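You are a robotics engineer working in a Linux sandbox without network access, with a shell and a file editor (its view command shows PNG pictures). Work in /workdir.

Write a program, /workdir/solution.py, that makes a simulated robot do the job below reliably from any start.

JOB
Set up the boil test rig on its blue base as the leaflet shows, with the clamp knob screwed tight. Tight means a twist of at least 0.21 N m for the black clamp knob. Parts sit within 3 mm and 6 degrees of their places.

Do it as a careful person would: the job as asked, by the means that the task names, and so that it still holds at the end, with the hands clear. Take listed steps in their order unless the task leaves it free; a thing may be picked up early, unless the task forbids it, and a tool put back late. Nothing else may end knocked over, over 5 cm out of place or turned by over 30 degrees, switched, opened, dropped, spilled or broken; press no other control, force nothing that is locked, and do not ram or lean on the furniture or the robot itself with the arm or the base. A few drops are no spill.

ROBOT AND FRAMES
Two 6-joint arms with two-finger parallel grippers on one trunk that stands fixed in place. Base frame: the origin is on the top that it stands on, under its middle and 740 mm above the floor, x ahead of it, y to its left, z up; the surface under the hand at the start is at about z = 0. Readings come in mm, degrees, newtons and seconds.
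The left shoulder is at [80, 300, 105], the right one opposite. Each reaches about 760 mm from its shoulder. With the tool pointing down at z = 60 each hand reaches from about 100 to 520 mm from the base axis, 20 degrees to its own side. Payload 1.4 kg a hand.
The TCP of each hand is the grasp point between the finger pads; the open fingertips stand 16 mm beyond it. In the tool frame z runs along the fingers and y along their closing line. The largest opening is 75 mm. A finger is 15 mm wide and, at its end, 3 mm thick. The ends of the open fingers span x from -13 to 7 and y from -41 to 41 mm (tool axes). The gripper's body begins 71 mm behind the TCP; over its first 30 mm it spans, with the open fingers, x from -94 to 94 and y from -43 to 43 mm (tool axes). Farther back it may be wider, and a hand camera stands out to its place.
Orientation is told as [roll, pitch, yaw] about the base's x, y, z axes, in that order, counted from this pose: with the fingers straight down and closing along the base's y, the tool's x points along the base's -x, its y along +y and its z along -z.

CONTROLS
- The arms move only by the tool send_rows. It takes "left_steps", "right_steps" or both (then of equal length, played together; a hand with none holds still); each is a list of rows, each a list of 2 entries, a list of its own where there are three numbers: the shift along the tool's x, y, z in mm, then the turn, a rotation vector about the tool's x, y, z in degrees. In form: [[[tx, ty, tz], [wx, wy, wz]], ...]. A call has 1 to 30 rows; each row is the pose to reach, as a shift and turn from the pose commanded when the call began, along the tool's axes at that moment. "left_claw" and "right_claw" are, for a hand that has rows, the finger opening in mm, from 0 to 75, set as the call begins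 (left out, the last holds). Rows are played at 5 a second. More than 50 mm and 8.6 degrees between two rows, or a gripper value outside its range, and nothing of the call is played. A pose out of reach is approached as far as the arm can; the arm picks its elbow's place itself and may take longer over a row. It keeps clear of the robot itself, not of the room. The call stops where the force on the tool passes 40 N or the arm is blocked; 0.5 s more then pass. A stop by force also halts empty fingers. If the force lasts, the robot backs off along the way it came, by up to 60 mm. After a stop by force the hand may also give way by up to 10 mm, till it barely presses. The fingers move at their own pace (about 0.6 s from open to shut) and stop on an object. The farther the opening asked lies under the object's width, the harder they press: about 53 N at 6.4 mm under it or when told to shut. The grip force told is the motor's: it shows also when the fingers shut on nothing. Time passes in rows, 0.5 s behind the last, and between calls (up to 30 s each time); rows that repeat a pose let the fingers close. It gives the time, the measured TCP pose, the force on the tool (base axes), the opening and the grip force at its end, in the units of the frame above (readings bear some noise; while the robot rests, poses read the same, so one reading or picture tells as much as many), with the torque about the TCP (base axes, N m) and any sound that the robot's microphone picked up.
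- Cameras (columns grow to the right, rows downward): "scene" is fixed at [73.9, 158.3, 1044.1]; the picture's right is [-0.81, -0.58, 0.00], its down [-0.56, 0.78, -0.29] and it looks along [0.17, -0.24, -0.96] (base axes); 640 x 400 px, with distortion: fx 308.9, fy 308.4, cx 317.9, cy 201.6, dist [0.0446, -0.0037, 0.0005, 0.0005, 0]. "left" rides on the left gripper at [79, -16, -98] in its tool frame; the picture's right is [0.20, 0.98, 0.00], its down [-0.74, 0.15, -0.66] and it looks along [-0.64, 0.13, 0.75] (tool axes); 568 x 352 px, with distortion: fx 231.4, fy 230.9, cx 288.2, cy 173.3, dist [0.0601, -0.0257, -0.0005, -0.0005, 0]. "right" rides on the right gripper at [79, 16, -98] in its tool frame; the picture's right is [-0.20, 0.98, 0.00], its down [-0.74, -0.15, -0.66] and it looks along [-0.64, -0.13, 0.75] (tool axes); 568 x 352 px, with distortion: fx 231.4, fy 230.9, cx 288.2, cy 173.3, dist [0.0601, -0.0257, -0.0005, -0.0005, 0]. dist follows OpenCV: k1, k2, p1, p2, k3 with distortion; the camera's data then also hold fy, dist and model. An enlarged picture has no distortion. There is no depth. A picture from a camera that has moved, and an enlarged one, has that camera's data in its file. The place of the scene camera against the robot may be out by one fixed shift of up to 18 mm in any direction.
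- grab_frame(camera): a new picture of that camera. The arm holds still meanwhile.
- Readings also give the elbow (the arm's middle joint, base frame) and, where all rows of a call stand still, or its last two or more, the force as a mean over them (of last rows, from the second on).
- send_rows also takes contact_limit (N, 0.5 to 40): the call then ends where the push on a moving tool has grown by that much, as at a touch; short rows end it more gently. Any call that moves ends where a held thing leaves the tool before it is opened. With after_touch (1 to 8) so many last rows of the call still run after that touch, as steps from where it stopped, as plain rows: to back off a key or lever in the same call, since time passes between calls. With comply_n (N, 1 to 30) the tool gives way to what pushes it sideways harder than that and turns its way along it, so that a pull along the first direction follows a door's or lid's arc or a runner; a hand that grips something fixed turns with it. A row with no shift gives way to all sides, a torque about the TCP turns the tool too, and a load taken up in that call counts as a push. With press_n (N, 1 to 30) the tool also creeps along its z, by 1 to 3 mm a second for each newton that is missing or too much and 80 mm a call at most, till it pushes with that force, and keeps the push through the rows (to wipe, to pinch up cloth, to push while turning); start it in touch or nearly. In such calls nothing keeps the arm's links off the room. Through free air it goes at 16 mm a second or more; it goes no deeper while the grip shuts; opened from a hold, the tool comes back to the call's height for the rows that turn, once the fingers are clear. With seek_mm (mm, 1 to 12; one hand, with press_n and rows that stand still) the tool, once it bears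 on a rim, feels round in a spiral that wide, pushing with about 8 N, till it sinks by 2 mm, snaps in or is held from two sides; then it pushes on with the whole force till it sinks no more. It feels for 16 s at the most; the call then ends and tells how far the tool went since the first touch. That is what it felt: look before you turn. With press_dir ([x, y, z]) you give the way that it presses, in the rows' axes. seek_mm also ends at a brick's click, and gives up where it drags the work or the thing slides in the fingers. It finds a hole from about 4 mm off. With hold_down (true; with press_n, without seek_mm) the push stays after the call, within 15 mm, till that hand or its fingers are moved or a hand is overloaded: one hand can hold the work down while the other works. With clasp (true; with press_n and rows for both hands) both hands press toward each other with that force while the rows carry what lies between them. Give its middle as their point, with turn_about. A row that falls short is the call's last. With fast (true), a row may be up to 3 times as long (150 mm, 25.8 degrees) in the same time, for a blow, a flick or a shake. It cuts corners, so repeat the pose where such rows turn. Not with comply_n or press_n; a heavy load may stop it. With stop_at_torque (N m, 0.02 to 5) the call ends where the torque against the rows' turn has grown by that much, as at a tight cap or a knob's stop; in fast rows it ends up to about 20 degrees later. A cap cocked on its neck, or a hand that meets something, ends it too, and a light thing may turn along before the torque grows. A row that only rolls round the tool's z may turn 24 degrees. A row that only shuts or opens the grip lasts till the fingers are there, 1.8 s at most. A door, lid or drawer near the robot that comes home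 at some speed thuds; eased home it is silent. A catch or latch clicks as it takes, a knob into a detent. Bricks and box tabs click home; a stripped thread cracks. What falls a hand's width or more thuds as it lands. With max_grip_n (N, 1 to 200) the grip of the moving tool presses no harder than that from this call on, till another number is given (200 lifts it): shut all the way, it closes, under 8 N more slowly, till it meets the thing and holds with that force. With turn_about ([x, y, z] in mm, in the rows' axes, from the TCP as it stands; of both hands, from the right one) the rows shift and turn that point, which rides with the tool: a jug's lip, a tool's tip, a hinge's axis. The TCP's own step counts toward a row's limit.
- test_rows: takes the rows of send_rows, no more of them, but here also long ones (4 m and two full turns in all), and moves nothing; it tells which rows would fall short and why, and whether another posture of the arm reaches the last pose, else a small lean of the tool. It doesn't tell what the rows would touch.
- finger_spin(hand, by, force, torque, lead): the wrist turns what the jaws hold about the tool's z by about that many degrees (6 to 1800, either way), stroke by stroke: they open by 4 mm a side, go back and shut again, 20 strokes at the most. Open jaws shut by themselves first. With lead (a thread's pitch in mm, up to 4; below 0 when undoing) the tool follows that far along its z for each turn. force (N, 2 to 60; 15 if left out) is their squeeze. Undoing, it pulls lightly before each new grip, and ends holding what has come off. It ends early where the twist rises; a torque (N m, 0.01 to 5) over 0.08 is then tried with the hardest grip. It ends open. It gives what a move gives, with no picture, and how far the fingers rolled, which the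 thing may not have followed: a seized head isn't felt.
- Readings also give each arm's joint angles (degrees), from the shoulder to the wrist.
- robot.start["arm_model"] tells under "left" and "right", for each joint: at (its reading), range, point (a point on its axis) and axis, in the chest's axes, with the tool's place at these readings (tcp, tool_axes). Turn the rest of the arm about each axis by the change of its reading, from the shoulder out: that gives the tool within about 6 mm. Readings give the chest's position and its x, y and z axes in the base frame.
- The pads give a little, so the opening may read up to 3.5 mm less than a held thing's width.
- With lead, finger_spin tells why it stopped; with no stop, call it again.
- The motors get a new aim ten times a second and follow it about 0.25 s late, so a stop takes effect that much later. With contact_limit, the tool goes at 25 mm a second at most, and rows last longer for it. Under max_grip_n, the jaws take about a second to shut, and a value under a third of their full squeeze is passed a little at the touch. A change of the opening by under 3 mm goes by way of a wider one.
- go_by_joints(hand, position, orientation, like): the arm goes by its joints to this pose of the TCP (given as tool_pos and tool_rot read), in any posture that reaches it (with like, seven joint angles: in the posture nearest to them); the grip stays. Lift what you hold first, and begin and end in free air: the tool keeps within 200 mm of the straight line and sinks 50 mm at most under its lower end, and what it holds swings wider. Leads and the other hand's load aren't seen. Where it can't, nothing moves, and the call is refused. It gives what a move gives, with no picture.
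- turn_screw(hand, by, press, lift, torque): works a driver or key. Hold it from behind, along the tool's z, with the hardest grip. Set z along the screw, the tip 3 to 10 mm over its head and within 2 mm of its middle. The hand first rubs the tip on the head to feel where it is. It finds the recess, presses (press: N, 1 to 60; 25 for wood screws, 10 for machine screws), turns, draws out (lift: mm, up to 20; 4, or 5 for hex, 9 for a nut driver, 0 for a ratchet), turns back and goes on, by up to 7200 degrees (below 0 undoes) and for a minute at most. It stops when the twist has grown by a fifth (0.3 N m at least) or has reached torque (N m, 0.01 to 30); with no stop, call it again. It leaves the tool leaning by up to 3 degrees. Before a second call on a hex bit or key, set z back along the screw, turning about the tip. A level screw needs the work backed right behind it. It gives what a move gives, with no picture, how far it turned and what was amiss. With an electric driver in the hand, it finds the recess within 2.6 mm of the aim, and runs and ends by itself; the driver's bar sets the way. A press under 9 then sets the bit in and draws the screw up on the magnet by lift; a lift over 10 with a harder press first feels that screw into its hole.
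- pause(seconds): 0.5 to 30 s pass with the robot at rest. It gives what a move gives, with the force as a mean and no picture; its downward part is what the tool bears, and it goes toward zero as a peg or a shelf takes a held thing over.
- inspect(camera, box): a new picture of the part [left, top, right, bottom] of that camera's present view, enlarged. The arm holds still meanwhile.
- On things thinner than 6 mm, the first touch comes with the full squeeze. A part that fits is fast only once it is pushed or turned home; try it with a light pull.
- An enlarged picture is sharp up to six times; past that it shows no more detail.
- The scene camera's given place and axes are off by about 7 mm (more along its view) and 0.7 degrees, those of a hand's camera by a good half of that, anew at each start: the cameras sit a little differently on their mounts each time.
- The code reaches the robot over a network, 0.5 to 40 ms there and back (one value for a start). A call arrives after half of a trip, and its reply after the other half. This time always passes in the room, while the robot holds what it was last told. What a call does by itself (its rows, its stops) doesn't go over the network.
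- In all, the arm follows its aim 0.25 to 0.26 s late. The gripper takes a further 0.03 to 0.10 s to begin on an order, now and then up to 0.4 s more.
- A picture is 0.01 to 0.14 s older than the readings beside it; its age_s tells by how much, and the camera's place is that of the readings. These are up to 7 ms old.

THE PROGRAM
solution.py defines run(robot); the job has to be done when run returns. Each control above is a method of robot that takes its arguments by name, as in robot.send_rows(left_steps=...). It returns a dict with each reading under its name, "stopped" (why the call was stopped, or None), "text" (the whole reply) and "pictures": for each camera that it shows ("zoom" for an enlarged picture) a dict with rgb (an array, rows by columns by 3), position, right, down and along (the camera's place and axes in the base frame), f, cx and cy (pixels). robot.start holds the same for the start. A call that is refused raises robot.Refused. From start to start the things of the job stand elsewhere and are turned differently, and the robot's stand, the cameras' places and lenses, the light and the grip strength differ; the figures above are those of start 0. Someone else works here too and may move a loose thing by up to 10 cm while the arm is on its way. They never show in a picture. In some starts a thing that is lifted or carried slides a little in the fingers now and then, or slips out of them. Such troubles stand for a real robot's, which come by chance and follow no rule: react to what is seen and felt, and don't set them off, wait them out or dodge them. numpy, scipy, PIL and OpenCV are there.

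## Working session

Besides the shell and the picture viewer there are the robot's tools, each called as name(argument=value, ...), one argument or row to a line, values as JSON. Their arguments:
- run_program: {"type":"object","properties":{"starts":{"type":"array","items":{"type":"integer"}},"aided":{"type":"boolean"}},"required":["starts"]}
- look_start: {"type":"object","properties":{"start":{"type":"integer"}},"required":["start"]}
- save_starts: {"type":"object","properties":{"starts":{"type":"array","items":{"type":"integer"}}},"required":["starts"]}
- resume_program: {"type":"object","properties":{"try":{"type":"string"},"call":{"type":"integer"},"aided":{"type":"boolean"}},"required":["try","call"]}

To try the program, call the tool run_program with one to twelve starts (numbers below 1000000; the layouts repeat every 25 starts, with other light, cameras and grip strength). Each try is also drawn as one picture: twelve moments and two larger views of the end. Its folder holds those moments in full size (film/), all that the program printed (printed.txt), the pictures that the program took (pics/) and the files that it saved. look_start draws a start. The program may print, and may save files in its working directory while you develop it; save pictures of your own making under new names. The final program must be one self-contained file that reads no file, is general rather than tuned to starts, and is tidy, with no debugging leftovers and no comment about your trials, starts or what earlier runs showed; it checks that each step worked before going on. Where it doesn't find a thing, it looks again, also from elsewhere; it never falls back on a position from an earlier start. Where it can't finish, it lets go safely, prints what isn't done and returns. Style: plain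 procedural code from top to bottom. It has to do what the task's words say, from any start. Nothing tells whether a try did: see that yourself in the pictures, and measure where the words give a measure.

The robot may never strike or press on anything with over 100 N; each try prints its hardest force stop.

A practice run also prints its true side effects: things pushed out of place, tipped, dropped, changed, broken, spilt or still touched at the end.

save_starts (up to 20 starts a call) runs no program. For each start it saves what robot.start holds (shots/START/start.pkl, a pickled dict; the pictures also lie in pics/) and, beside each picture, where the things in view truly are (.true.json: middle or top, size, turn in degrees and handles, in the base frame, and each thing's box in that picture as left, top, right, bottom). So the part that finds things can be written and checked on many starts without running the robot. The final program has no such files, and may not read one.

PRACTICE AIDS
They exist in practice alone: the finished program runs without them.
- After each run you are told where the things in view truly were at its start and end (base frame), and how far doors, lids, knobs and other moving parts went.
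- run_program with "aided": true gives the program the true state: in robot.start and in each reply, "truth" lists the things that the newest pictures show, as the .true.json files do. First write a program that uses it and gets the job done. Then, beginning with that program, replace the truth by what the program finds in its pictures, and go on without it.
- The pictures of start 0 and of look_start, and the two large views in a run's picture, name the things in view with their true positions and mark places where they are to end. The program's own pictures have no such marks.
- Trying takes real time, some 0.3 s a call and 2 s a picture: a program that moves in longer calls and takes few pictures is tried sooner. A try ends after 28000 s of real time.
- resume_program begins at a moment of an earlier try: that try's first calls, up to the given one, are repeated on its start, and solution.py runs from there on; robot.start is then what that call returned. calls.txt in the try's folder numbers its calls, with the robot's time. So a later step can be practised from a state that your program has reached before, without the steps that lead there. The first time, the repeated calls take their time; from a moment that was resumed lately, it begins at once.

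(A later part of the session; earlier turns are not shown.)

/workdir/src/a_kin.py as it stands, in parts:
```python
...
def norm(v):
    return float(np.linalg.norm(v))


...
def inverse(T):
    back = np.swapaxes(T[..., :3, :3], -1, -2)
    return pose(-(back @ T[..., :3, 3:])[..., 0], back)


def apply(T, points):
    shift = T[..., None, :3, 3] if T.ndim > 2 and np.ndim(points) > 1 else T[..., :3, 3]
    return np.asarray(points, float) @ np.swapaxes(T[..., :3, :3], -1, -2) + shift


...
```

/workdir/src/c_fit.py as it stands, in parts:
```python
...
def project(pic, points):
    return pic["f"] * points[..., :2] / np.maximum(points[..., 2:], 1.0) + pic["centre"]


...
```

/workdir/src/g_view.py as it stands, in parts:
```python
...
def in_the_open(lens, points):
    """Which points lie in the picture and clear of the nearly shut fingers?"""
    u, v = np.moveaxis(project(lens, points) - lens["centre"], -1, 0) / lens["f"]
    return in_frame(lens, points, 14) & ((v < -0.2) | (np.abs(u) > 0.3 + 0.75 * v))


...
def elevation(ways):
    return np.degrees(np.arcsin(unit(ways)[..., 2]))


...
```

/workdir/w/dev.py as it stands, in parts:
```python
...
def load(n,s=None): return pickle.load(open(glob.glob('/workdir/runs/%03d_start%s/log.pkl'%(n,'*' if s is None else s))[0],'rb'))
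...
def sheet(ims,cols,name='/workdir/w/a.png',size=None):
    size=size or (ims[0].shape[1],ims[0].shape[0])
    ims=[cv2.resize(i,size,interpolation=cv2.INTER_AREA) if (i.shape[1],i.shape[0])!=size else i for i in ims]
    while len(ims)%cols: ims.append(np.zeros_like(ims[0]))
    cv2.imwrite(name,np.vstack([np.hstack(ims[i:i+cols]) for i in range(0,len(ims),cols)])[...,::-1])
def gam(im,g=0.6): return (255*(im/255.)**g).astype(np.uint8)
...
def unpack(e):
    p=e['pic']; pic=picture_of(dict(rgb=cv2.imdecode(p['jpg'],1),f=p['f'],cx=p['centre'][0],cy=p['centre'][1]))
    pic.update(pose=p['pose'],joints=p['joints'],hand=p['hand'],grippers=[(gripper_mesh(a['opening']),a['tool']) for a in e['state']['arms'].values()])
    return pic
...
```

run_program(
  starts=[0,2,5,9,10,11,12,14,16,18,21,23],
)

```text
start 0: the program ran to its end; ended at 190 s after 249 calls; force stops 0; side effects: none; picture: runs/018_start0/film.png
truly, at the start (base frame, mm): round heat tile middle [233.0, 276.0, 13.0], turned 110.0 degrees; brass test burner middle [154.0, -109.0, 11.0], turned 177.0 degrees; white wick roll middle [381.0, 236.0, 24.0], turned -36.0 degrees; copper simmer ring middle [138.0, 1.0, 6.0], turned 149.0 degrees; black spacer middle [381.0, -347.0, 39.0], turned 89.0 degrees; black spacer middle [117.0, -229.0, 30.0], turned -166.0 degrees; red pot ring middle [349.0, -508.0, 18.0], turned 90.0 degrees; small test pot middle [121.0, 159.0, 25.0], turned -56.0 degrees; cork lid middle [558.0, 143.0, 9.0], turned -17.0 degrees; orange probe bung middle [473.0, -375.0, 18.0], turned 22.0 degrees; green probe arm middle [81.0, -434.0, 10.0], turned 146.0 degrees; dial thermometer middle [187.0, -318.0, 30.0], turned 59.0 degrees; draft screen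 middle [425.0, 55.0, 54.0], turned -90.0 degrees; draft screen middle [425.0, 180.0, 54.0], turned -90.0 degrees; black clamp knob middle [162.0, -167.0, 11.0], turned -24.0 degrees; blue rig base middle [314.0, -120.0, 102.0], turned -90.0 degrees
truly, at the end (base frame, mm): round heat tile middle [233.0, 276.0, 13.0], turned 110.0 degrees; brass test burner middle [154.0, -109.0, 11.0], turned 177.0 degrees; white wick roll middle [381.0, 236.0, 24.0], turned -36.0 degrees; copper simmer ring middle [138.0, 1.0, 6.0], turned 149.0 degrees; black spacer middle [381.0, -347.0, 39.0], turned 89.0 degrees; black spacer middle [117.0, -229.0, 30.0], turned -166.0 degrees; red pot ring middle [349.0, -508.0, 18.0], turned 90.0 degrees; small test pot middle [121.0, 159.0, 25.0], turned -56.0 degrees; cork lid middle [558.0, 143.0, 9.0], turned -17.0 degrees; orange probe bung middle [473.0, -375.0, 18.0], turned 22.0 degrees; green probe arm middle [81.0, -434.0, 10.0], turned 146.0 degrees; dial thermometer middle [187.0, -318.0, 30.0], turned 59.0 degrees; draft screen middle [425.0, 55.0, 54.0], turned -90.0 degrees; draft screen middle [425.0, 180.0, 54.0], turned -90.0 degrees; black clamp knob middle [162.0, -167.0, 11.0], turned -24.0 degrees; teal pack towel middle [165.0, -862.0, 21.0]
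base [ 315.83 -120.15] 0.39 89.6
179 151 133 120 106 80 35 55 13 30 10 18 22 3 5 5 2 190.0

start 2: the program ran to its end; ended at 225 s after 262 calls; force stops 0; side effects: none; picture: runs/018_start2/film.png
truly, at the start (base frame, mm): round heat tile middle [359.0, 419.0, 16.0], turned 87.0 degrees; brass test burner middle [374.0, 350.0, 20.0], turned -108.0 degrees; white wick roll middle [520.0, 316.0, 11.0], turned 90.0 degrees; copper simmer ring middle [399.0, -78.0, 15.0], turned -82.0 degrees; black spacer middle [268.0, -282.0, 39.0], turned -163.0 degrees; red pot ring middle [39.0, -140.0, 10.0], turned 6.0 degrees; small test pot middle [130.0, 162.0, 25.0], turned -16.0 degrees; cork lid middle [361.0, 511.0, 9.0], turned -54.0 degrees; orange probe bung middle [199.0, 8.0, 18.0], turned 139.0 degrees; green probe arm middle [470.0, -257.0, 19.0], turned -89.0 degrees; dial thermometer middle [180.0, -67.0, 21.0], turned -147.0 degrees; draft screen middle [425.0, 255.0, 54.0], turned -90.0 degrees; draft screen middle [425.0, 380.0, 54.0], turned -90.0 degrees; black clamp knob middle [216.0, -361.0, 11.0], turned 31.0 degrees; boil test rig board middle [344.0, 80.0, 25.0], turned -90.0 degrees; blue rig base middle [314.0, 80.0, 102.0], turned -90.0 degrees
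truly, at the end (base frame, mm): round heat tile middle [359.0, 419.0, 16.0], turned 87.0 degrees; brass test burner middle [374.0, 350.0, 20.0], turned -108.0 degrees; white wick roll middle [520.0, 316.0, 11.0], turned 90.0 degrees; copper simmer ring middle [399.0, -78.0, 15.0], turned -82.0 degrees; black spacer middle [268.0, -282.0, 39.0], turned -163.0 degrees; small test pot middle [130.0, 162.0, 25.0], turned -16.0 degrees; cork lid middle [361.0, 511.0, 9.0], turned -54.0 degrees; orange probe bung middle [199.0, 8.0, 18.0], turned 139.0 degrees; green probe arm middle [470.0, -257.0, 19.0], turned -89.0 degrees; dial thermometer middle [180.0, -67.0, 21.0], turned -147.0 degrees; draft screen middle [425.0, 255.0, 54.0], turned -90.0 degrees; draft screen middle [425.0, 380.0, 54.0], turned -90.0 degrees; black clamp knob middle [216.0, -361.0, 11.0], turned 31.0 degrees; teal pack towel middle [165.0, -662.0, 21.0]
base [314.32  80.05] 0.3 86.1
168 164 141 103 108 51 72 63 26 1 18 18 15 15 3 6 7 1 224.1

start 5: the program ran to its end; ended at 204 s after 250 calls; force stops 0; side effects: none; picture: runs/018_start5/film.png
truly, at the start (base frame, mm): round heat tile middle [350.0, 331.0, 16.0], turned 80.0 degrees; brass test burner middle [145.0, 291.0, 11.0], turned 88.0 degrees; white wick roll middle [294.0, 216.0, 24.0], turned -25.0 degrees; copper simmer ring middle [436.0, 90.0, 15.0], turned -110.0 degrees; black spacer middle [195.0, -199.0, 39.0], turned 1.0 degrees; black spacer middle [294.0, -132.0, 39.0], turned -131.0 degrees; red pot ring middle [110.0, 118.0, 10.0], turned -62.0 degrees; small test pot middle [265.0, 490.0, 25.0], turned 175.0 degrees; cork lid middle [510.0, 370.0, 14.0], turned -56.0 degrees;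 orange probe bung middle [73.0, -153.0, 9.0], turned 37.0 degrees; green probe arm middle [126.0, -45.0, 10.0], turned -42.0 degrees; dial thermometer middle [300.0, -318.0, 21.0], turned -21.0 degrees; draft screen middle [425.0, 255.0, 54.0], turned -90.0 degrees; draft screen middle [425.0, 380.0, 54.0], turned -90.0 degrees; black clamp knob middle [419.0, -311.0, 11.0], turned 154.0 degrees; boil test rig board middle [344.0, 80.0, 25.0], turned -90.0 degrees
truly, at the end (base frame, mm): round heat tile middle [350.0, 331.0, 16.0], turned 80.0 degrees; brass test burner middle [145.0, 291.0, 11.0], turned 88.0 degrees; white wick roll middle [294.0, 216.0, 24.0], turned -25.0 degrees; copper simmer ring middle [436.0, 90.0, 15.0], turned -110.0 degrees; black spacer middle [294.0, -132.0, 39.0], turned -131.0 degrees; red pot ring middle [110.0, 118.0, 10.0], turned -62.0 degrees; small test pot middle [265.0, 490.0, 25.0], turned 175.0 degrees; cork lid middle [510.0, 370.0, 14.0], turned -56.0 degrees; dial thermometer middle [300.0, -318.0, 21.0], turned -21.0 degrees; draft screen middle [425.0, 255.0, 54.0], turned -90.0 degrees; draft screen middle [425.0, 380.0, 54.0], turned -90.0 degrees; black clamp knob middle [419.0, -311.0, 11.0], turned 154.0 degrees; teal pack towel middle [165.0, -662.0, 21.0]; blue rig base middle [314.0, 80.0, 102.0], turned -90.0 degrees; boil test rig board middle [344.0, 80.0, 25.0], turned -90.0 degrees
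base [313.01  80.36] 0.2 77.4
182 178 89 141 145 63 28 55 29 1 20 28 6 2 2 4 6 203.4

start 9: the program ran to its end; ended at 217 s after 250 calls; force stops 0; side effects: none; picture: runs/018_start9/film.png
truly, at the start (base frame, mm): round heat tile middle [187.0, 238.0, 14.0], turned 102.0 degrees; brass test burner middle [179.0, 391.0, 16.0], turned 151.0 degrees; white wick roll middle [375.0, 431.0, 24.0], turned 102.0 degrees; copper simmer ring middle [428.0, 194.0, 15.0], turned 131.0 degrees; black spacer middle [68.0, -96.0, 30.0], turned 73.0 degrees; black spacer middle [493.0, -117.0, 39.0], turned 102.0 degrees; red pot ring middle [293.0, -112.0, 19.0], turned -169.0 degrees; small test pot middle [516.0, 451.0, 30.0], turned -69.0 degrees; cork lid middle [179.0, 493.0, 14.0], turned 48.0 degrees; orange probe bung middle [438.0, 4.0, 18.0], turned 163.0 degrees; green probe arm middle [431.0, -270.0, 10.0], turned 152.0 degrees; dial thermometer middle [425.0, -88.0, 30.0], turned 159.0 degrees; draft screen middle [425.0, 355.0, 54.0], turned -90.0 degrees; draft screen middle [425.0, 480.0, 54.0], turned -90.0 degrees; black clamp knob middle [165.0, 55.0, 15.0], turned 94.0 degrees; blue bandana middle [470.0, -568.0, 25.0]
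truly, at the end (base frame, mm): round heat tile middle [187.0, 238.0, 14.0], turned 102.0 degrees; brass test burner middle [179.0, 391.0, 16.0], turned 151.0 degrees; white wick roll middle [375.0, 431.0, 24.0], turned 102.0 degrees; copper simmer ring middle [428.0, 194.0, 15.0], turned 131.0 degrees; black spacer middle [68.0, -96.0, 30.0], turned 73.0 degrees; black spacer middle [493.0, -117.0, 39.0], turned 102.0 degrees; red pot ring middle [293.0, -112.0, 19.0], turned -169.0 degrees; small test pot middle [516.0, 451.0, 30.0], turned -69.0 degrees; cork lid middle [179.0, 493.0, 14.0], turned 48.0 degrees; orange probe bung middle [438.0, 4.0, 18.0], turned 163.0 degrees; green probe arm middle [431.0, -270.0, 10.0], turned 152.0 degrees; dial thermometer middle [425.0, -88.0, 30.0], turned 159.0 degrees; draft screen middle [425.0, 355.0, 54.0], turned -90.0 degrees; draft screen middle [425.0, 480.0, 54.0], turned -90.0 degrees; black clamp knob middle [165.0, 55.0, 15.0], turned 94.0 degrees; blue bandana middle [470.0, -568.0, 25.0]
base [314.41 181.93] 0.1 85.3
183 165 149 108 80 51 75 33 19 34 29 2 2 14 0 2 2 216.9

start 10: the program ran to its end; ended at 193 s after 246 calls; force stops 0; side effects: none; picture: runs/018_start10/film.png
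truly, at the start (base frame, mm): round heat tile middle [450.0, 138.0, 16.0], turned -44.0 degrees; brass test burner middle [180.0, 146.0, 16.0], turned -74.0 degrees; white wick roll middle [471.0, 236.0, 24.0], turned -115.0 degrees; copper simmer ring middle [350.0, 317.0, 15.0], turned 9.0 degrees; black spacer middle [460.0, -277.0, 39.0], turned -64.0 degrees; black spacer middle [422.0, -339.0, 12.0], turned -87.0 degrees; red pot ring middle [319.0, -139.0, 19.0], turned -90.0 degrees; small test pot middle [133.0, -50.0, 25.0], turned -141.0 degrees; cork lid middle [298.0, 459.0, 18.0], turned -36.0 degrees; orange probe bung middle [508.0, -158.0, 9.0], turned 51.0 degrees; green probe arm middle [178.0, -300.0, 10.0], turned -35.0 degrees; dial thermometer middle [397.0, -128.0, 30.0], turned 92.0 degrees; draft screen middle [425.0, 255.0, 54.0], turned -90.0 degrees; draft screen middle [425.0, 380.0, 54.0], turned -90.0 degrees; black clamp knob middle [74.0, -57.0, 11.0], turned -44.0 degrees; boil test rig board middle [344.0, 80.0, 25.0], turned -90.0 degrees
truly, at the end (base frame, mm): round heat tile middle [450.0, 138.0, 16.0], turned -44.0 degrees; brass test burner middle [180.0, 146.0, 16.0], turned -74.0 degrees; white wick roll middle [471.0, 236.0, 24.0], turned -115.0 degrees; copper simmer ring middle [350.0, 317.0, 15.0], turned 9.0 degrees; black spacer middle [460.0, -277.0, 39.0], turned -64.0 degrees; black spacer middle [422.0, -339.0, 12.0], turned -87.0 degrees; red pot ring middle [319.0, -139.0, 19.0], turned -90.0 degrees; small test pot middle [133.0, -50.0, 25.0], turned -141.0 degrees; cork lid middle [298.0, 459.0, 18.0], turned -36.0 degrees; orange probe bung middle [508.0, -158.0, 9.0], turned 51.0 degrees; green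 probe arm middle [178.0, -300.0, 10.0], turned -35.0 degrees; dial thermometer middle [397.0, -128.0, 30.0], turned 92.0 degrees; draft screen middle [425.0, 255.0, 54.0], turned -90.0 degrees; draft screen middle [425.0, 380.0, 54.0], turned -90.0 degrees; black clamp knob middle [74.0, -57.0, 11.0], turned -44.0 degrees
base [314.43  80.32] 0.01 72.2
173 174 92 118 93 95 71 21 43 40 18 13 4 13 8 1 1 192.7

start 11: the program ran to its end; ended at 187 s after 224 calls; force stops 0; side effects: none; picture: runs/018_start11/film.png
truly, at the start (base frame, mm): round heat tile middle [177.0, 448.0, 13.0], turned -161.0 degrees; brass test burner middle [146.0, 238.0, 11.0], turned 139.0 degrees; white wick roll middle [258.0, 576.0, 15.0], turned -28.0 degrees; copper simmer ring middle [320.0, 351.0, 15.0], turned -103.0 degrees; black spacer middle [145.0, -108.0, 12.0], turned 88.0 degrees; black spacer middle [182.0, -262.0, 30.0], turned -81.0 degrees; red pot ring middle [319.0, -89.0, 19.0], turned -90.0 degrees; cork lid middle [348.0, 447.0, 18.0], turned -154.0 degrees; orange probe bung middle [503.0, -234.0, 9.0], turned -2.0 degrees; green probe arm middle [456.0, 51.0, 19.0], turned 93.0 degrees; dial thermometer middle [296.0, -256.0, 21.0], turned 6.0 degrees; draft screen middle [425.0, 305.0, 54.0], turned -90.0 degrees; draft screen middle [425.0, 430.0, 54.0], turned -90.0 degrees; black clamp knob middle [206.0, -13.0, 20.0], turned 13.0 degrees; boil test rig board middle [344.0, 130.0, 25.0], turned -90.0 degrees; blue rig base middle [314.0, 130.0, 102.0], turned -90.0 degrees
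truly, at the end (base frame, mm): round heat tile middle [177.0, 448.0, 13.0], turned -161.0 degrees; brass test burner middle [146.0, 238.0, 11.0], turned 139.0 degrees; white wick roll middle [258.0, 576.0, 15.0], turned -28.0 degrees; copper simmer ring middle [320.0, 351.0, 15.0], turned -103.0 degrees; black spacer middle [145.0, -108.0, 12.0], turned 88.0 degrees; black spacer middle [182.0, -262.0, 30.0], turned -81.0 degrees; small test pot middle [190.0, 564.0, 25.0], turned 91.0 degrees; cork lid middle [348.0, 447.0, 18.0], turned -154.0 degrees; orange probe bung middle [503.0, -234.0, 9.0], turned -2.0 degrees; green probe arm middle [456.0, 51.0, 19.0], turned 93.0 degrees; dial thermometer middle [296.0, -256.0, 21.0], turned 6.0 degrees; draft screen middle [425.0, 305.0, 54.0], turned -90.0 degrees; draft screen middle [425.0, 430.0, 54.0], turned -90.0 degrees; black clamp knob middle [206.0, -13.0, 20.0], turned 13.0 degrees; blue bandana middle [470.0, -618.0, 25.0]; blue rig base middle [314.0, 130.0, 102.0], turned -90.0 degrees
base [313.87 130.37] -0.2 70.4
177 158 106 78 151 91 37 58 34 40 12 18 1 9 3 186.8

start 12: the program ran to its end; ended at 202 s after 239 calls; force stops 0; side effects: none; picture: runs/018_start12/film.png
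truly, at the start (base frame, mm): round heat tile middle [135.0, 67.0, 7.0], turned -178.0 degrees; brass test burner middle [366.0, 24.0, 20.0], turned 124.0 degrees; white wick roll middle [125.0, -80.0, 15.0], turned 71.0 degrees; copper simmer ring middle [196.0, -190.0, 15.0], turned 94.0 degrees; black spacer middle [417.0, -181.0, 39.0], turned 99.0 degrees; black spacer middle [203.0, -16.0, 39.0], turned -6.0 degrees; red pot ring middle [428.0, -490.0, 19.0], turned -177.0 degrees; small test pot middle [242.0, 285.0, 30.0], turned -179.0 degrees; cork lid middle [273.0, 90.0, 18.0], turned -151.0 degrees; orange probe bung middle [553.0, -441.0, 9.0], turned -109.0 degrees; green probe arm middle [387.0, -269.0, 19.0], turned 158.0 degrees; dial thermometer middle [140.0, -429.0, 12.0], turned 126.0 degrees; draft screen middle [425.0, 55.0, 54.0], turned -90.0 degrees; draft screen middle [425.0, 180.0, 54.0], turned -90.0 degrees; black clamp knob middle [412.0, -585.0, 11.0], turned 150.0 degrees; teal pack towel middle [165.0, -862.0, 21.0]
truly, at the end (base frame, mm): round heat tile middle [135.0, 67.0, 7.0], turned -178.0 degrees; brass test burner middle [366.0, 24.0, 20.0], turned 124.0 degrees; copper simmer ring middle [196.0, -190.0, 15.0], turned 94.0 degrees; black spacer middle [417.0, -181.0, 39.0], turned 99.0 degrees; red pot ring middle [428.0, -490.0, 19.0], turned -177.0 degrees; small test pot middle [242.0, 285.0, 30.0], turned -179.0 degrees; cork lid middle [273.0, 90.0, 18.0], turned -151.0 degrees; dial thermometer middle [140.0, -429.0, 12.0], turned 126.0 degrees; draft screen middle [425.0, 55.0, 54.0], turned -90.0 degrees; draft screen middle [425.0, 180.0, 54.0], turned -90.0 degrees; black clamp knob middle [412.0,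 -585.0, 11.0], turned 150.0 degrees; blue bandana middle [470.0, -868.0, 25.0]
base [ 313.7  -120.58] 0.04 87.5
206 182 180 120 55 77 54 22 34 7 7 1 9 2 12 1 201.5

start 14: the program ran to its end; ended at 168 s after 213 calls; force stops 0; side effects: none; picture: runs/018_start14/film.png
truly, at the start (base frame, mm): round heat tile middle [304.0, 227.0, 16.0], turned -55.0 degrees; brass test burner middle [500.0, 158.0, 18.0], turned 84.0 degrees; white wick roll middle [392.0, 222.0, 24.0], turned 40.0 degrees; copper simmer ring middle [203.0, -58.0, 15.0], turned 39.0 degrees; black spacer middle [133.0, -287.0, 12.0], turned -99.0 degrees; black spacer middle [101.0, -125.0, 30.0], turned -76.0 degrees; red pot ring middle [378.0, -338.0, 19.0], turned -15.0 degrees; small test pot middle [398.0, 286.0, 30.0], turned 97.0 degrees; cork lid middle [377.0, 109.0, 18.0], turned 92.0 degrees; orange probe bung middle [122.0, -459.0, 9.0], turned 144.0 degrees; green probe arm middle [435.0, -191.0, 19.0], turned 74.0 degrees; dial thermometer middle [202.0, -531.0, 21.0], turned 103.0 degrees; draft screen middle [425.0, 55.0, 54.0], turned -90.0 degrees; draft screen middle [425.0, 180.0, 54.0], turned -90.0 degrees; black clamp knob middle [357.0, -487.0, 20.0], turned -71.0 degrees; blue rig base middle [314.0, -120.0, 102.0], turned -90.0 degrees
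truly, at the end (base frame, mm): brass test burner middle [500.0, 158.0, 18.0], turned 84.0 degrees; white wick roll middle [392.0, 222.0, 24.0], turned 40.0 degrees; copper simmer ring middle [203.0, -58.0, 15.0], turned 39.0 degrees; black spacer middle [133.0, -287.0, 12.0], turned -99.0 degrees; black spacer middle [101.0, -125.0, 30.0], turned -76.0 degrees; red pot ring middle [378.0, -338.0, 19.0], turned -15.0 degrees; small test pot middle [398.0, 286.0, 30.0], turned 97.0 degrees; cork lid middle [377.0, 109.0, 18.0], turned 92.0 degrees; green probe arm middle [435.0, -191.0, 19.0], turned 74.0 degrees; dial thermometer middle [202.0, -531.0, 21.0], turned 103.0 degrees; draft screen middle [425.0, 55.0, 54.0], turned -90.0 degrees; draft screen middle [425.0, 180.0, 54.0], turned -90.0 degrees; black clamp knob middle [357.0, -487.0, 20.0], turned -71.0 degrees; blue rig base middle [314.0, -120.0, 102.0], turned -90.0 degrees; boil test rig board middle [344.0, -120.0, 25.0], turned -90.0 degrees
base [ 313.69 -121.38] -0.1 74.5
170 201 147 93 171 47 55 34 27 8 2 15 13 1 168.3

start 16: the program ran to its end; ended at 211 s after 249 calls; force stops 0; side effects: none; picture: runs/018_start16/film.png
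truly, at the start (base frame, mm): round heat tile middle [294.0, 382.0, 12.0], turned -82.0 degrees; brass test burner middle [402.0, 402.0, 11.0], turned 50.0 degrees; white wick roll middle [573.0, 262.0, 15.0], turned -167.0 degrees; copper simmer ring middle [140.0, 161.0, 6.0], turned 154.0 degrees; black spacer middle [155.0, -346.0, 30.0], turned -84.0 degrees; black spacer middle [304.0, -449.0, 12.0], turned -177.0 degrees; red pot ring middle [481.0, -434.0, 15.0], turned 140.0 degrees; small test pot middle [176.0, 269.0, 30.0], turned -171.0 degrees; cork lid middle [111.0, 2.0, 9.0], turned -7.0 degrees; orange probe bung middle [277.0, -532.0, 9.0], turned -143.0 degrees; green probe arm middle [390.0, -198.0, 19.0], turned 173.0 degrees; dial thermometer middle [178.0, -254.0, 30.0], turned 120.0 degrees; draft screen middle [425.0, 155.0, 54.0], turned -90.0 degrees; draft screen middle [425.0, 280.0, 54.0], turned -90.0 degrees; blue rig base middle [314.0, -20.0, 102.0], turned -90.0 degrees; boil test rig board middle [344.0, -20.0, 25.0], turned -90.0 degrees
truly, at the end (base frame, mm): round heat tile middle [294.0, 382.0, 12.0], turned -82.0 degrees; brass test burner middle [402.0, 402.0, 11.0], turned 50.0 degrees; white wick roll middle [573.0, 262.0, 15.0], turned -167.0 degrees; copper simmer ring middle [140.0, 161.0, 6.0], turned 154.0 degrees; black spacer middle [304.0, -449.0, 12.0], turned -177.0 degrees; red pot ring middle [481.0, -434.0, 15.0], turned 140.0 degrees; small test pot middle [176.0, 269.0, 30.0], turned -171.0 degrees; cork lid middle [111.0, 2.0, 9.0], turned -7.0 degrees; orange probe bung middle [277.0, -532.0, 9.0], turned -143.0 degrees; green probe arm middle [390.0, -198.0, 19.0], turned 173.0 degrees; dial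 thermometer middle [178.0, -254.0, 30.0], turned 120.0 degrees; draft screen middle [425.0, 155.0, 54.0], turned -90.0 degrees; draft screen middle [425.0, 280.0, 54.0], turned -90.0 degrees; black clamp knob middle [256.0, -319.0, 20.0], turned -117.0 degrees; blue rig base middle [314.0, -20.0, 102.0], turned -90.0 degrees; boil test rig board middle [344.0, -20.0, 25.0], turned -90.0 degrees
base [314.5  -19.35] 0.08 84.0
149 162 95 132 113 103 74 35 45 32 5 10 21 1 12 9 7 210.3

start 18: the program ran to its end; ended at 197 s after 249 calls; force stops 0; side effects: none; picture: runs/018_start18/film.png
truly, at the start (base frame, mm): round heat tile middle [137.0, 65.0, 7.0], turned -41.0 degrees; brass test burner middle [200.0, 373.0, 16.0], turned 177.0 degrees; white wick roll middle [201.0, 321.0, 24.0], turned 173.0 degrees; copper simmer ring middle [422.0, 0.0, 15.0], turned -87.0 degrees; black spacer middle [114.0, -118.0, 30.0], turned 38.0 degrees; black spacer middle [449.0, -136.0, 39.0], turned -12.0 degrees; red pot ring middle [280.0, -393.0, 19.0], turned 26.0 degrees; small test pot middle [256.0, 233.0, 34.0], turned -98.0 degrees; cork lid middle [152.0, 223.0, 9.0], turned 119.0 degrees; orange probe bung middle [400.0, -267.0, 18.0], turned 22.0 degrees; green probe arm middle [545.0, -363.0, 10.0], turned 108.0 degrees; dial thermometer middle [412.0, -381.0, 21.0], turned 29.0 degrees; draft screen middle [425.0, 155.0, 54.0], turned -90.0 degrees; draft screen middle [425.0, 280.0, 54.0], turned -90.0 degrees; black clamp knob middle [463.0, -284.0, 20.0], turned -127.0 degrees; blue rig base middle [314.0, -20.0, 102.0], turned -90.0 degrees
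truly, at the end (base frame, mm): round heat tile middle [137.0, 65.0, 7.0], turned -41.0 degrees; black spacer middle [114.0, -118.0, 30.0], turned 38.0 degrees; black spacer middle [449.0, -136.0, 39.0], turned -12.0 degrees; red pot ring middle [280.0, -393.0, 19.0], turned 26.0 degrees; small test pot middle [256.0, 233.0, 34.0], turned -98.0 degrees; cork lid middle [152.0, 223.0, 9.0], turned 119.0 degrees; orange probe bung middle [400.0, -267.0, 18.0], turned 22.0 degrees; green probe arm middle [545.0, -363.0, 10.0], turned 108.0 degrees; dial thermometer middle [412.0, -381.0, 21.0], turned 29.0 degrees; draft screen middle [425.0, 155.0, 54.0], turned -90.0 degrees; draft screen middle [425.0, 280.0, 54.0], turned -90.0 degrees; black clamp knob middle [463.0, -284.0, 20.0], turned -127.0 degrees; blue rig base middle [314.0, -20.0, 102.0], turned -90.0 degrees; boil test rig board middle [344.0, -20.0, 25.0], turned -90.0 degrees
base [313.08 -19.85] 0.06 78.1
197 164 133 128 67 80 39 54 30 34 11 26 0 6 10 1 1 196.5

start 21: the program ran to its end; ended at 183 s after 257 calls; force stops 0; side effects: none; picture: runs/018_start21/film.png
truly, at the start (base frame, mm): round heat tile middle [60.0, 99.0, 7.0], turned 31.0 degrees; brass test burner middle [197.0, -53.0, 20.0], turned -78.0 degrees; white wick roll middle [202.0, 57.0, 24.0], turned 124.0 degrees; copper simmer ring middle [265.0, 121.0, 15.0], turned -5.0 degrees; black spacer middle [546.0, -252.0, 12.0], turned 95.0 degrees; black spacer middle [447.0, -201.0, 39.0], turned 179.0 degrees; red pot ring middle [258.0, -478.0, 10.0], turned 15.0 degrees; small test pot middle [360.0, 409.0, 25.0], turned -146.0 degrees; cork lid middle [177.0, 331.0, 14.0], turned 168.0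 degrees; orange probe bung middle [379.0, -208.0, 18.0], turned -19.0 degrees; green probe arm middle [379.0, -407.0, 18.0], turned -90.0 degrees; dial thermometer middle [177.0, -314.0, 21.0], turned -27.0 degrees; draft screen middle [425.0, 155.0, 54.0], turned -90.0 degrees; draft screen middle [425.0, 280.0, 54.0], turned -90.0 degrees; black clamp knob middle [441.0, -279.0, 20.0], turned 19.0 degrees; blue rig base middle [314.0, -20.0, 102.0], turned -90.0 degrees
truly, at the end (base frame, mm): round heat tile middle [60.0, 99.0, 7.0], turned 31.0 degrees; brass test burner middle [197.0, -53.0, 20.0], turned -78.0 degrees; white wick roll middle [202.0, 57.0, 24.0], turned 124.0 degrees; copper simmer ring middle [265.0, 121.0, 15.0], turned -5.0 degrees; black spacer middle [546.0, -252.0, 12.0], turned 95.0 degrees; black spacer middle [447.0, -201.0, 39.0], turned 179.0 degrees; red pot ring middle [258.0, -478.0, 10.0], turned 15.0 degrees; small test pot middle [360.0, 409.0, 25.0], turned -146.0 degrees; cork lid middle [177.0, 331.0, 14.0], turned 168.0 degrees; orange probe bung middle [379.0, -208.0, 18.0], turned -19.0 degrees; green probe arm middle [379.0, -407.0, 18.0], turned -90.0 degrees; draft screen middle [425.0, 155.0, 54.0], turned -90.0 degrees; draft screen middle [425.0, 280.0, 54.0], turned -90.0 degrees; black clamp knob middle [441.0, -279.0, 20.0], turned 19.0 degrees; blue rig base middle [314.0, -20.0, 102.0], turned -90.0 degrees; boil test rig board middle [344.0, -20.0, 25.0], turned -90.0 degrees
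base [314.26 -19.57] -0.0 72.0
155 199 97 147 44 82 92 58 32 26 2 14 22 3 1 9 1 1 183.0

start 23: the program ran to its end; ended at 219 s after 271 calls; force stops 0; side effects: none; picture: runs/018_start23/film.png
truly, at the start (base frame, mm): round heat tile middle [110.0, 54.0, 7.0], turned 163.0 degrees; brass test burner middle [436.0, 118.0, 20.0], turned -129.0 degrees; copper simmer ring middle [452.0, -38.0, 15.0], turned -165.0 degrees; black spacer middle [448.0, -140.0, 39.0], turned -147.0 degrees; black spacer middle [489.0, -235.0, 39.0], turned -131.0 degrees; red pot ring middle [265.0, -122.0, 19.0], turned -27.0 degrees; small test pot middle [183.0, 376.0, 32.0], turned 68.0 degrees; cork lid middle [205.0, 234.0, 18.0], turned -174.0 degrees; orange probe bung middle [341.0, -251.0, 18.0], turned -106.0 degrees; green probe arm middle [192.0, -344.0, 10.0], turned 155.0 degrees; dial thermometer middle [397.0, -308.0, 21.0], turned -42.0 degrees; draft screen middle [425.0, 255.0, 54.0], turned -90.0 degrees; draft screen middle [425.0, 380.0, 54.0], turned -90.0 degrees; black clamp knob middle [121.0, -87.0, 11.0], turned -49.0 degrees; boil test rig board middle [344.0, 80.0, 25.0], turned -90.0 degrees; blue rig base middle [314.0, 80.0, 102.0], turned -90.0 degrees
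truly, at the end (base frame, mm): round heat tile middle [110.0, 54.0, 7.0], turned 163.0 degrees; brass test burner middle [436.0, 118.0, 20.0], turned -129.0 degrees; copper simmer ring middle [452.0, -38.0, 15.0], turned -165.0 degrees; black spacer middle [448.0, -140.0, 39.0], turned -147.0 degrees; black spacer middle [489.0, -235.0, 39.0], turned -131.0 degrees; red pot ring middle [265.0, -122.0, 19.0], turned -27.0 degrees; small test pot middle [183.0, 376.0, 32.0], turned 68.0 degrees; cork lid middle [205.0, 234.0, 18.0], turned -174.0 degrees; green probe arm middle [192.0, -344.0, 10.0], turned 155.0 degrees; dial thermometer middle [397.0, -308.0, 21.0], turned -42.0 degrees; draft screen middle [425.0, 255.0, 54.0], turned -90.0 degrees; draft screen middle [425.0, 380.0, 54.0], turned -90.0 degrees; black clamp knob middle [121.0, -87.0, 11.0], turned -49.0 degrees; blue bandana middle [470.0, -668.0, 25.0]; blue rig base middle [314.0, 80.0, 102.0], turned -90.0 degrees; boil test rig board middle [344.0, 80.0, 25.0], turned -90.0 degrees
base [314.12  80.44] 0.12 76.5
143 170 118 169 92 35 46 31 40 25 31 57 1 6 1 7 7 1 1 219.0
```

```bash
cd /workdir/w && cat > v1.py <<'E'
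exec(open('dev.py').read())
L=load(18,int(sys.argv[1]))
S=[e for e in L if e.get('by')=='scan']
sheet([gam(unpack(e)['rgb'],.8) for e in S[:9]],3)
E
python v1.py 9; du -sh ../runs/018_start9; ls ../runs/018_start9
```

```text
58M	../runs/018_start9
calls.txt
film
film.png
log.pkl
pics
printed.txt
solution.py
```

View /workdir/w/a.png

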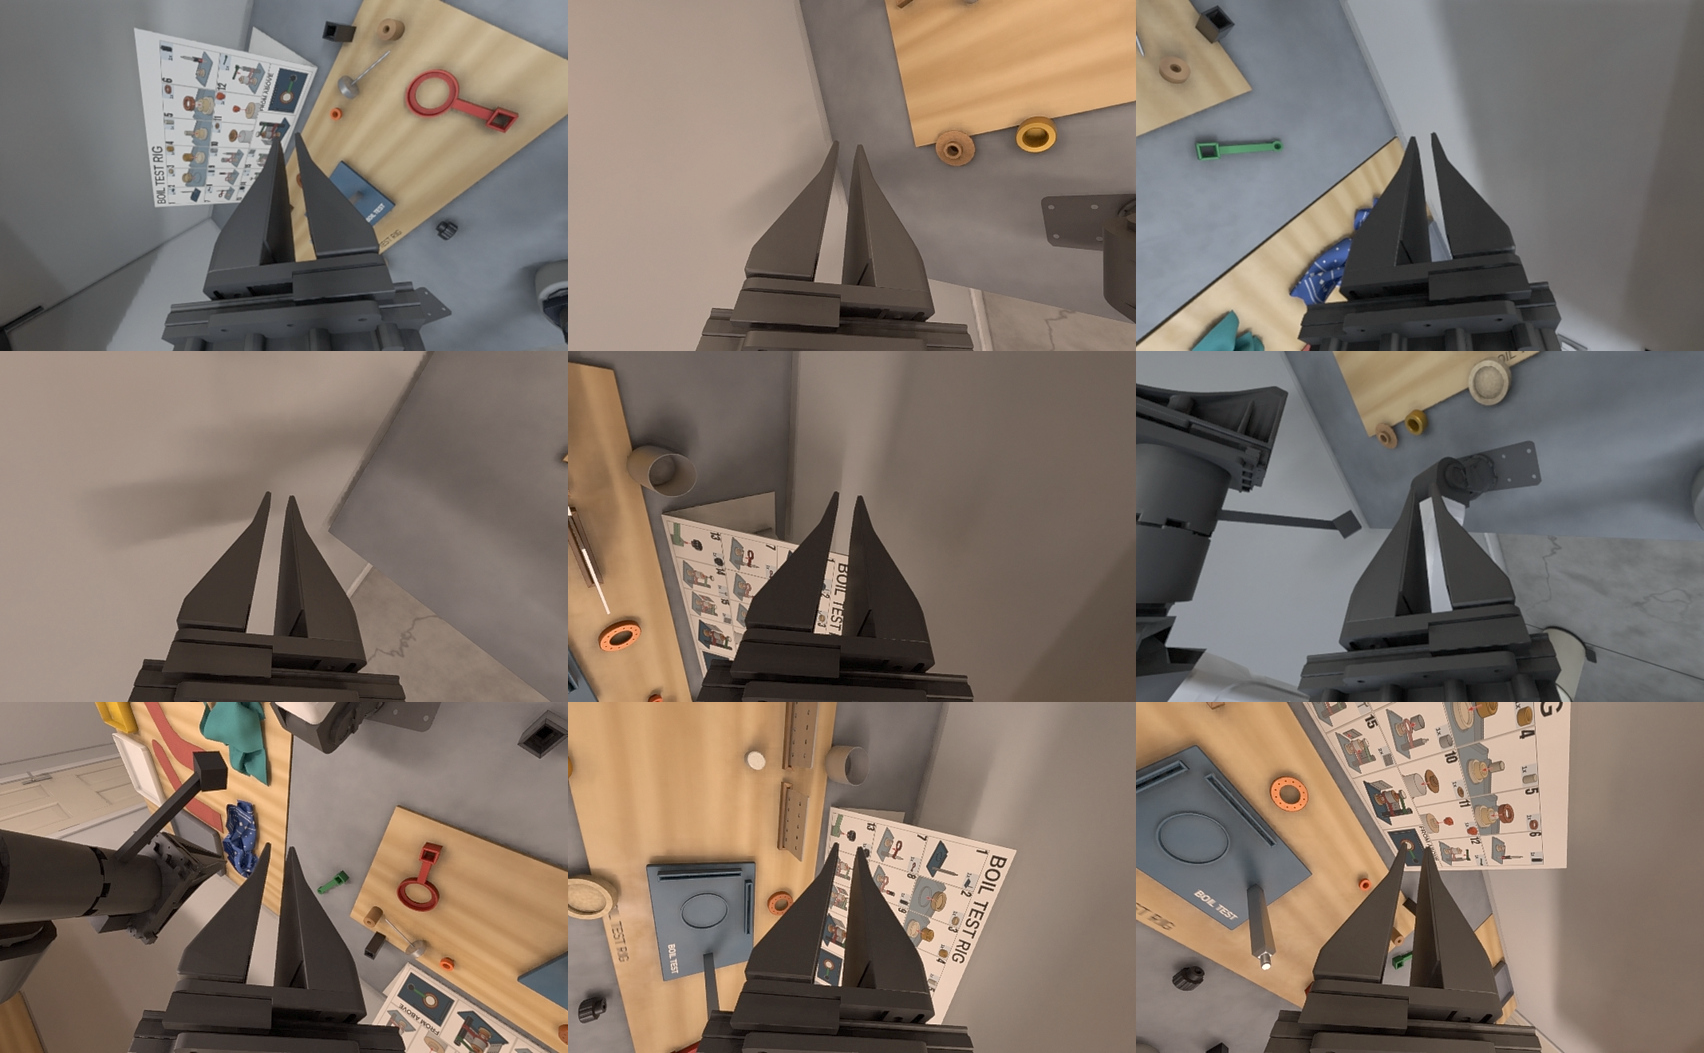

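```bash
cd /workdir/w && cat > v2.py <<'E'
exec(open('dev.py').read())
ims=[]
for s in (9,2,12,21):
    st=pickle.load(open(f'../shots/{s}/start.pkl','rb')); ims.append(st['pictures']['scene']['rgb'])
sheet(ims,2)
E
python v2.py; cat ../shots/9/pics/000_scene.true.json | head -c 1500; df -h /workdir
```

```text
{"time_s": 0.0, "things": [{"name": "round heat tile", "centre": [187.0, 238.0, 14.0], "size": [56.0, 56.0, 14.0], "yaw": 102.0, "tilt": 17, "foot_top_z": [-2.0, 31.0], "box": [261, 181, 288, 206]}, {"name": "brass test burner", "centre": [179.0, 391.0, 16.0], "size": [40.0, 40.0, 22.0], "yaw": 151.0, "tilt": 17, "foot_top_z": [-2.0, 34.0], "box": [243, 134, 262, 153]}, {"name": "white wick roll", "centre": [375.0, 431.0, 24.0], "size": [22.0, 22.0, 30.0], "yaw": 102.0, "tilt": 0, "foot_top_z": [9.0, 39.0], "box": [322, 101, 331, 116]}, {"name": "copper simmer ring", "centre": [428.0, 194.0, 15.0], "size": [46.0, 46.0, 12.0], "yaw": 131.0, "tilt": 0, "foot_top_z": [9.0, 21.0], "box": [375, 169, 397, 189]}, {"name": "black spacer", "centre": [68.0, -96.0, 30.0], "size": [23.0, 23.0, 59.0], "yaw": 73.0, "tilt": 0, "foot_top_z": [0.0, 59.0], "box": [255, 341, 272, 367]}, {"name": "black spacer", "centre": [493.0, -117.0, 39.0], "size": [23.0, 23.0, 59.0], "yaw": 102.0, "tilt": 0, "foot_top_z": [9.0, 68.0], "box": [477, 272, 503, 302]}, {"name": "red pot ring", "centre": [293.0, -112.0, 19.0], "size": [134.0, 66.0, 20.0], "yaw": -169.0, "tilt": 0, "foot_top_z": [9.0, 29.0], "box": [352, 297, 419, 350]}, {"name": "small test pot", "centre": [516.0, 451.0, 30.0], "size": [56.0, 56.0, 50.0], "yaw": -69.0, "tilt": 12, "foot_top_z": [-2.0, 62.0], "box": [364, 72, 392, 103]}, {"name": "cork lid", "centre": [179.0, 493.0, 14.0], "size": [58.0, 58.0, 17.0], "yaw": 48.0, "tilt":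 14, "footFilesystem      Size  Used Avail Use% Mounted on
/dev/vda        252G  2.6G   79G   4% /
```

View /workdir/w/a.png

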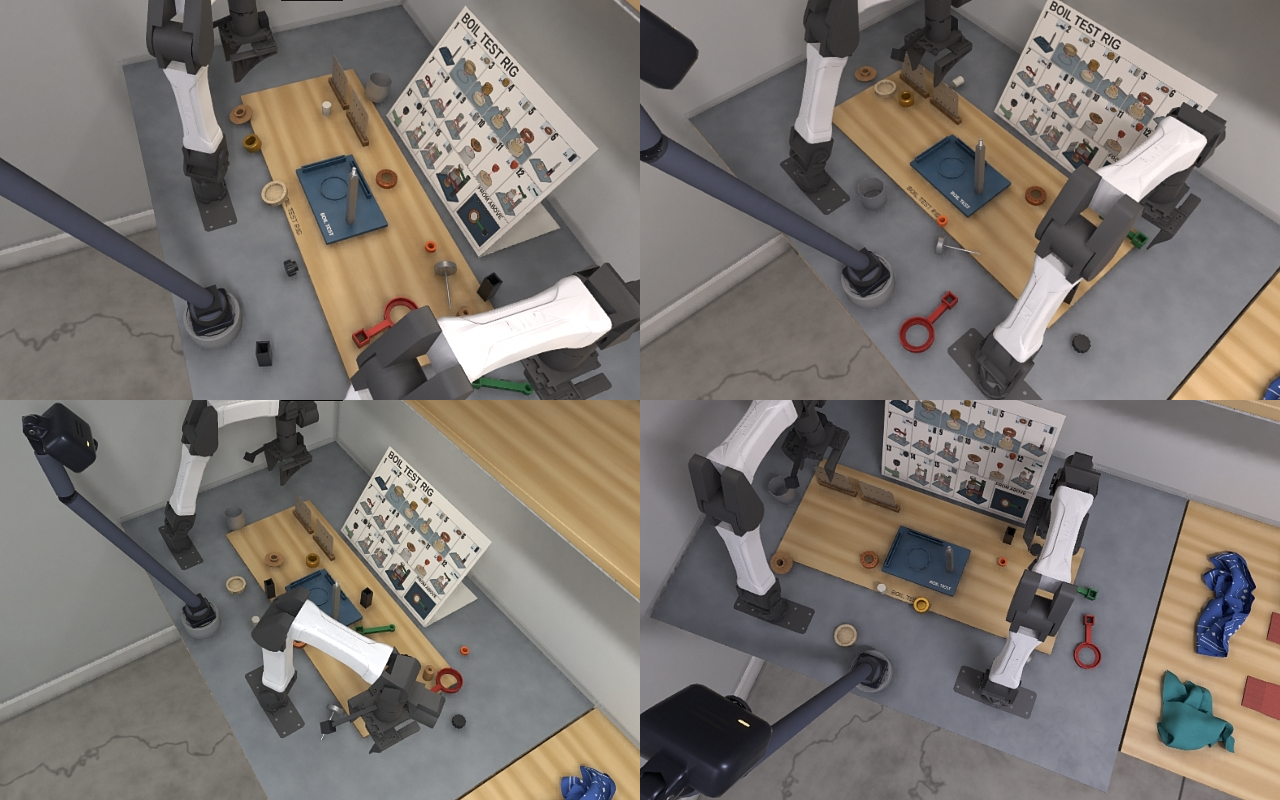

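```bash
cd /workdir/w && cat >> dev.py <<'E'
import json
NAMES={'round heat tile':'heat tile','brass test burner':'burner','white wick roll':'wick','copper simmer ring':'simmer ring','black spacer':'spacer','red pot ring':'pot ring','small test pot':'pot','cork lid':'lid','orange probe bung':'bung','green probe arm':'probe arm','dial thermometer':'thermometer','draft screen':'draft screen','black clamp knob':'knob'}
def truth(s):
    out={}
    for k in range(s%25,30,25):
      for f in glob.glob(f'/workdir/shots/{k}/pics/000_*.true.json'):
        for t in json.load(open(f))['things']:
            if t['name'] in NAMES and not any(o['name']==t['name'] and norm(np.subtract(o['centre'],t['centre']))<8 for o in out.values()): out[len(out)]=t
    return [dict(t,kind=NAMES[t['name']],centre=np.array(t['centre'])) for t in out.values()]
def mosaic(e):
    """one big picture from the tiles"""
    p=e['pic']; k=3; big=np.zeros((352*k,568*k,3),np.uint8); f=p['f']*k; c=(p['centre']+.5)*k-.5
    for t in e['tiles']:
        im=cv2.imdecode(t['jpg'],1); s=f/t['f']; M=np.array([[s,0,c[0]-s*t['centre'][0]],[0,s,c[1]-s*t['centre'][1]]])
        w=cv2.warpAffine(im,M,(568*k,352*k),flags=cv2.INTER_CUBIC,borderMode=cv2.BORDER_REPLICATE)
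        m=cv2.dilate(cv2.warpAffine(np.ones(im.shape[:2],np.uint8),M,(568*k,352*k),flags=cv2.INTER_NEAREST),np.ones((3,3)))>0
        big[m]=w[m]
    return dict(rgb=big,f=f,centre=c)
def crop(big,box):
    l,t,r,b=np.array(box)*3.; s=568/(r-l)
    M=np.array([[s,0,-s*(l-.5)-.5],[0,s,-s*(t-.5)-.5]])
    return dict(rgb=cv2.warpAffine(big['rgb'],M,(568,352),flags=cv2.INTER_CUBIC,borderMode=cv2.BORDER_REPLICATE),f=big['f']*s,cx=s*big['centre'][0]+M[0,2],cy=s*big['centre'][1]+M[1,2])
STARTS18=[0,2,5,9,10,11,12,14,16,18,21,23]
E
cat > v3.py <<'E'
exec(open('dev.py').read())
out={}
for s in STARTS18:
    L=load(18,s); TR=truth(s); print(s,len(TR),end='; ')
    for e in [e for e in L if e.get('by')=='scan']:
        pic=unpack(e); big=None
        for t in TR:
            c=apply(inverse(pic['pose']),t['centre'])
            if in_the_open(pic,c) and norm(c)<480 and elevation(pic['pose'][:3,3]-t['centre'])>42:
                big=big or mosaic(e); u=project(big,c); r=max(t['size'])*.85*big['f']/c[2]
                M=np.array([[60/r,0,60-60/r*u[0]],[0,60/r,60-60/r*u[1]]])
                out.setdefault(t['kind'],[]).append((s,cv2.warpAffine(big['rgb'],M,(120,120),flags=cv2.INTER_CUBIC)))
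pickle.dump(out,open('crops.pkl','wb'))
ims=[]
for k,v in out.items():
    print(k,len(v),end='; ')
    ims+=[v[i][1] for i in np.linspace(0,len(v)-1,14).astype(int)]
sheet(ims,14)
E
python v3.py
```

```text
0 15; 2 15; 5 15; 9 15; 10 15; 11 14; 12 15; 14 15; 16 14; 18 15; 21 15; 23 14; spacer 46; pot ring 21; probe arm 19; draft screen 59; burner 25; simmer ring 20; thermometer 21; knob 22; lid 21; heat tile 24; wick 17; pot 23; bung 20; 
```

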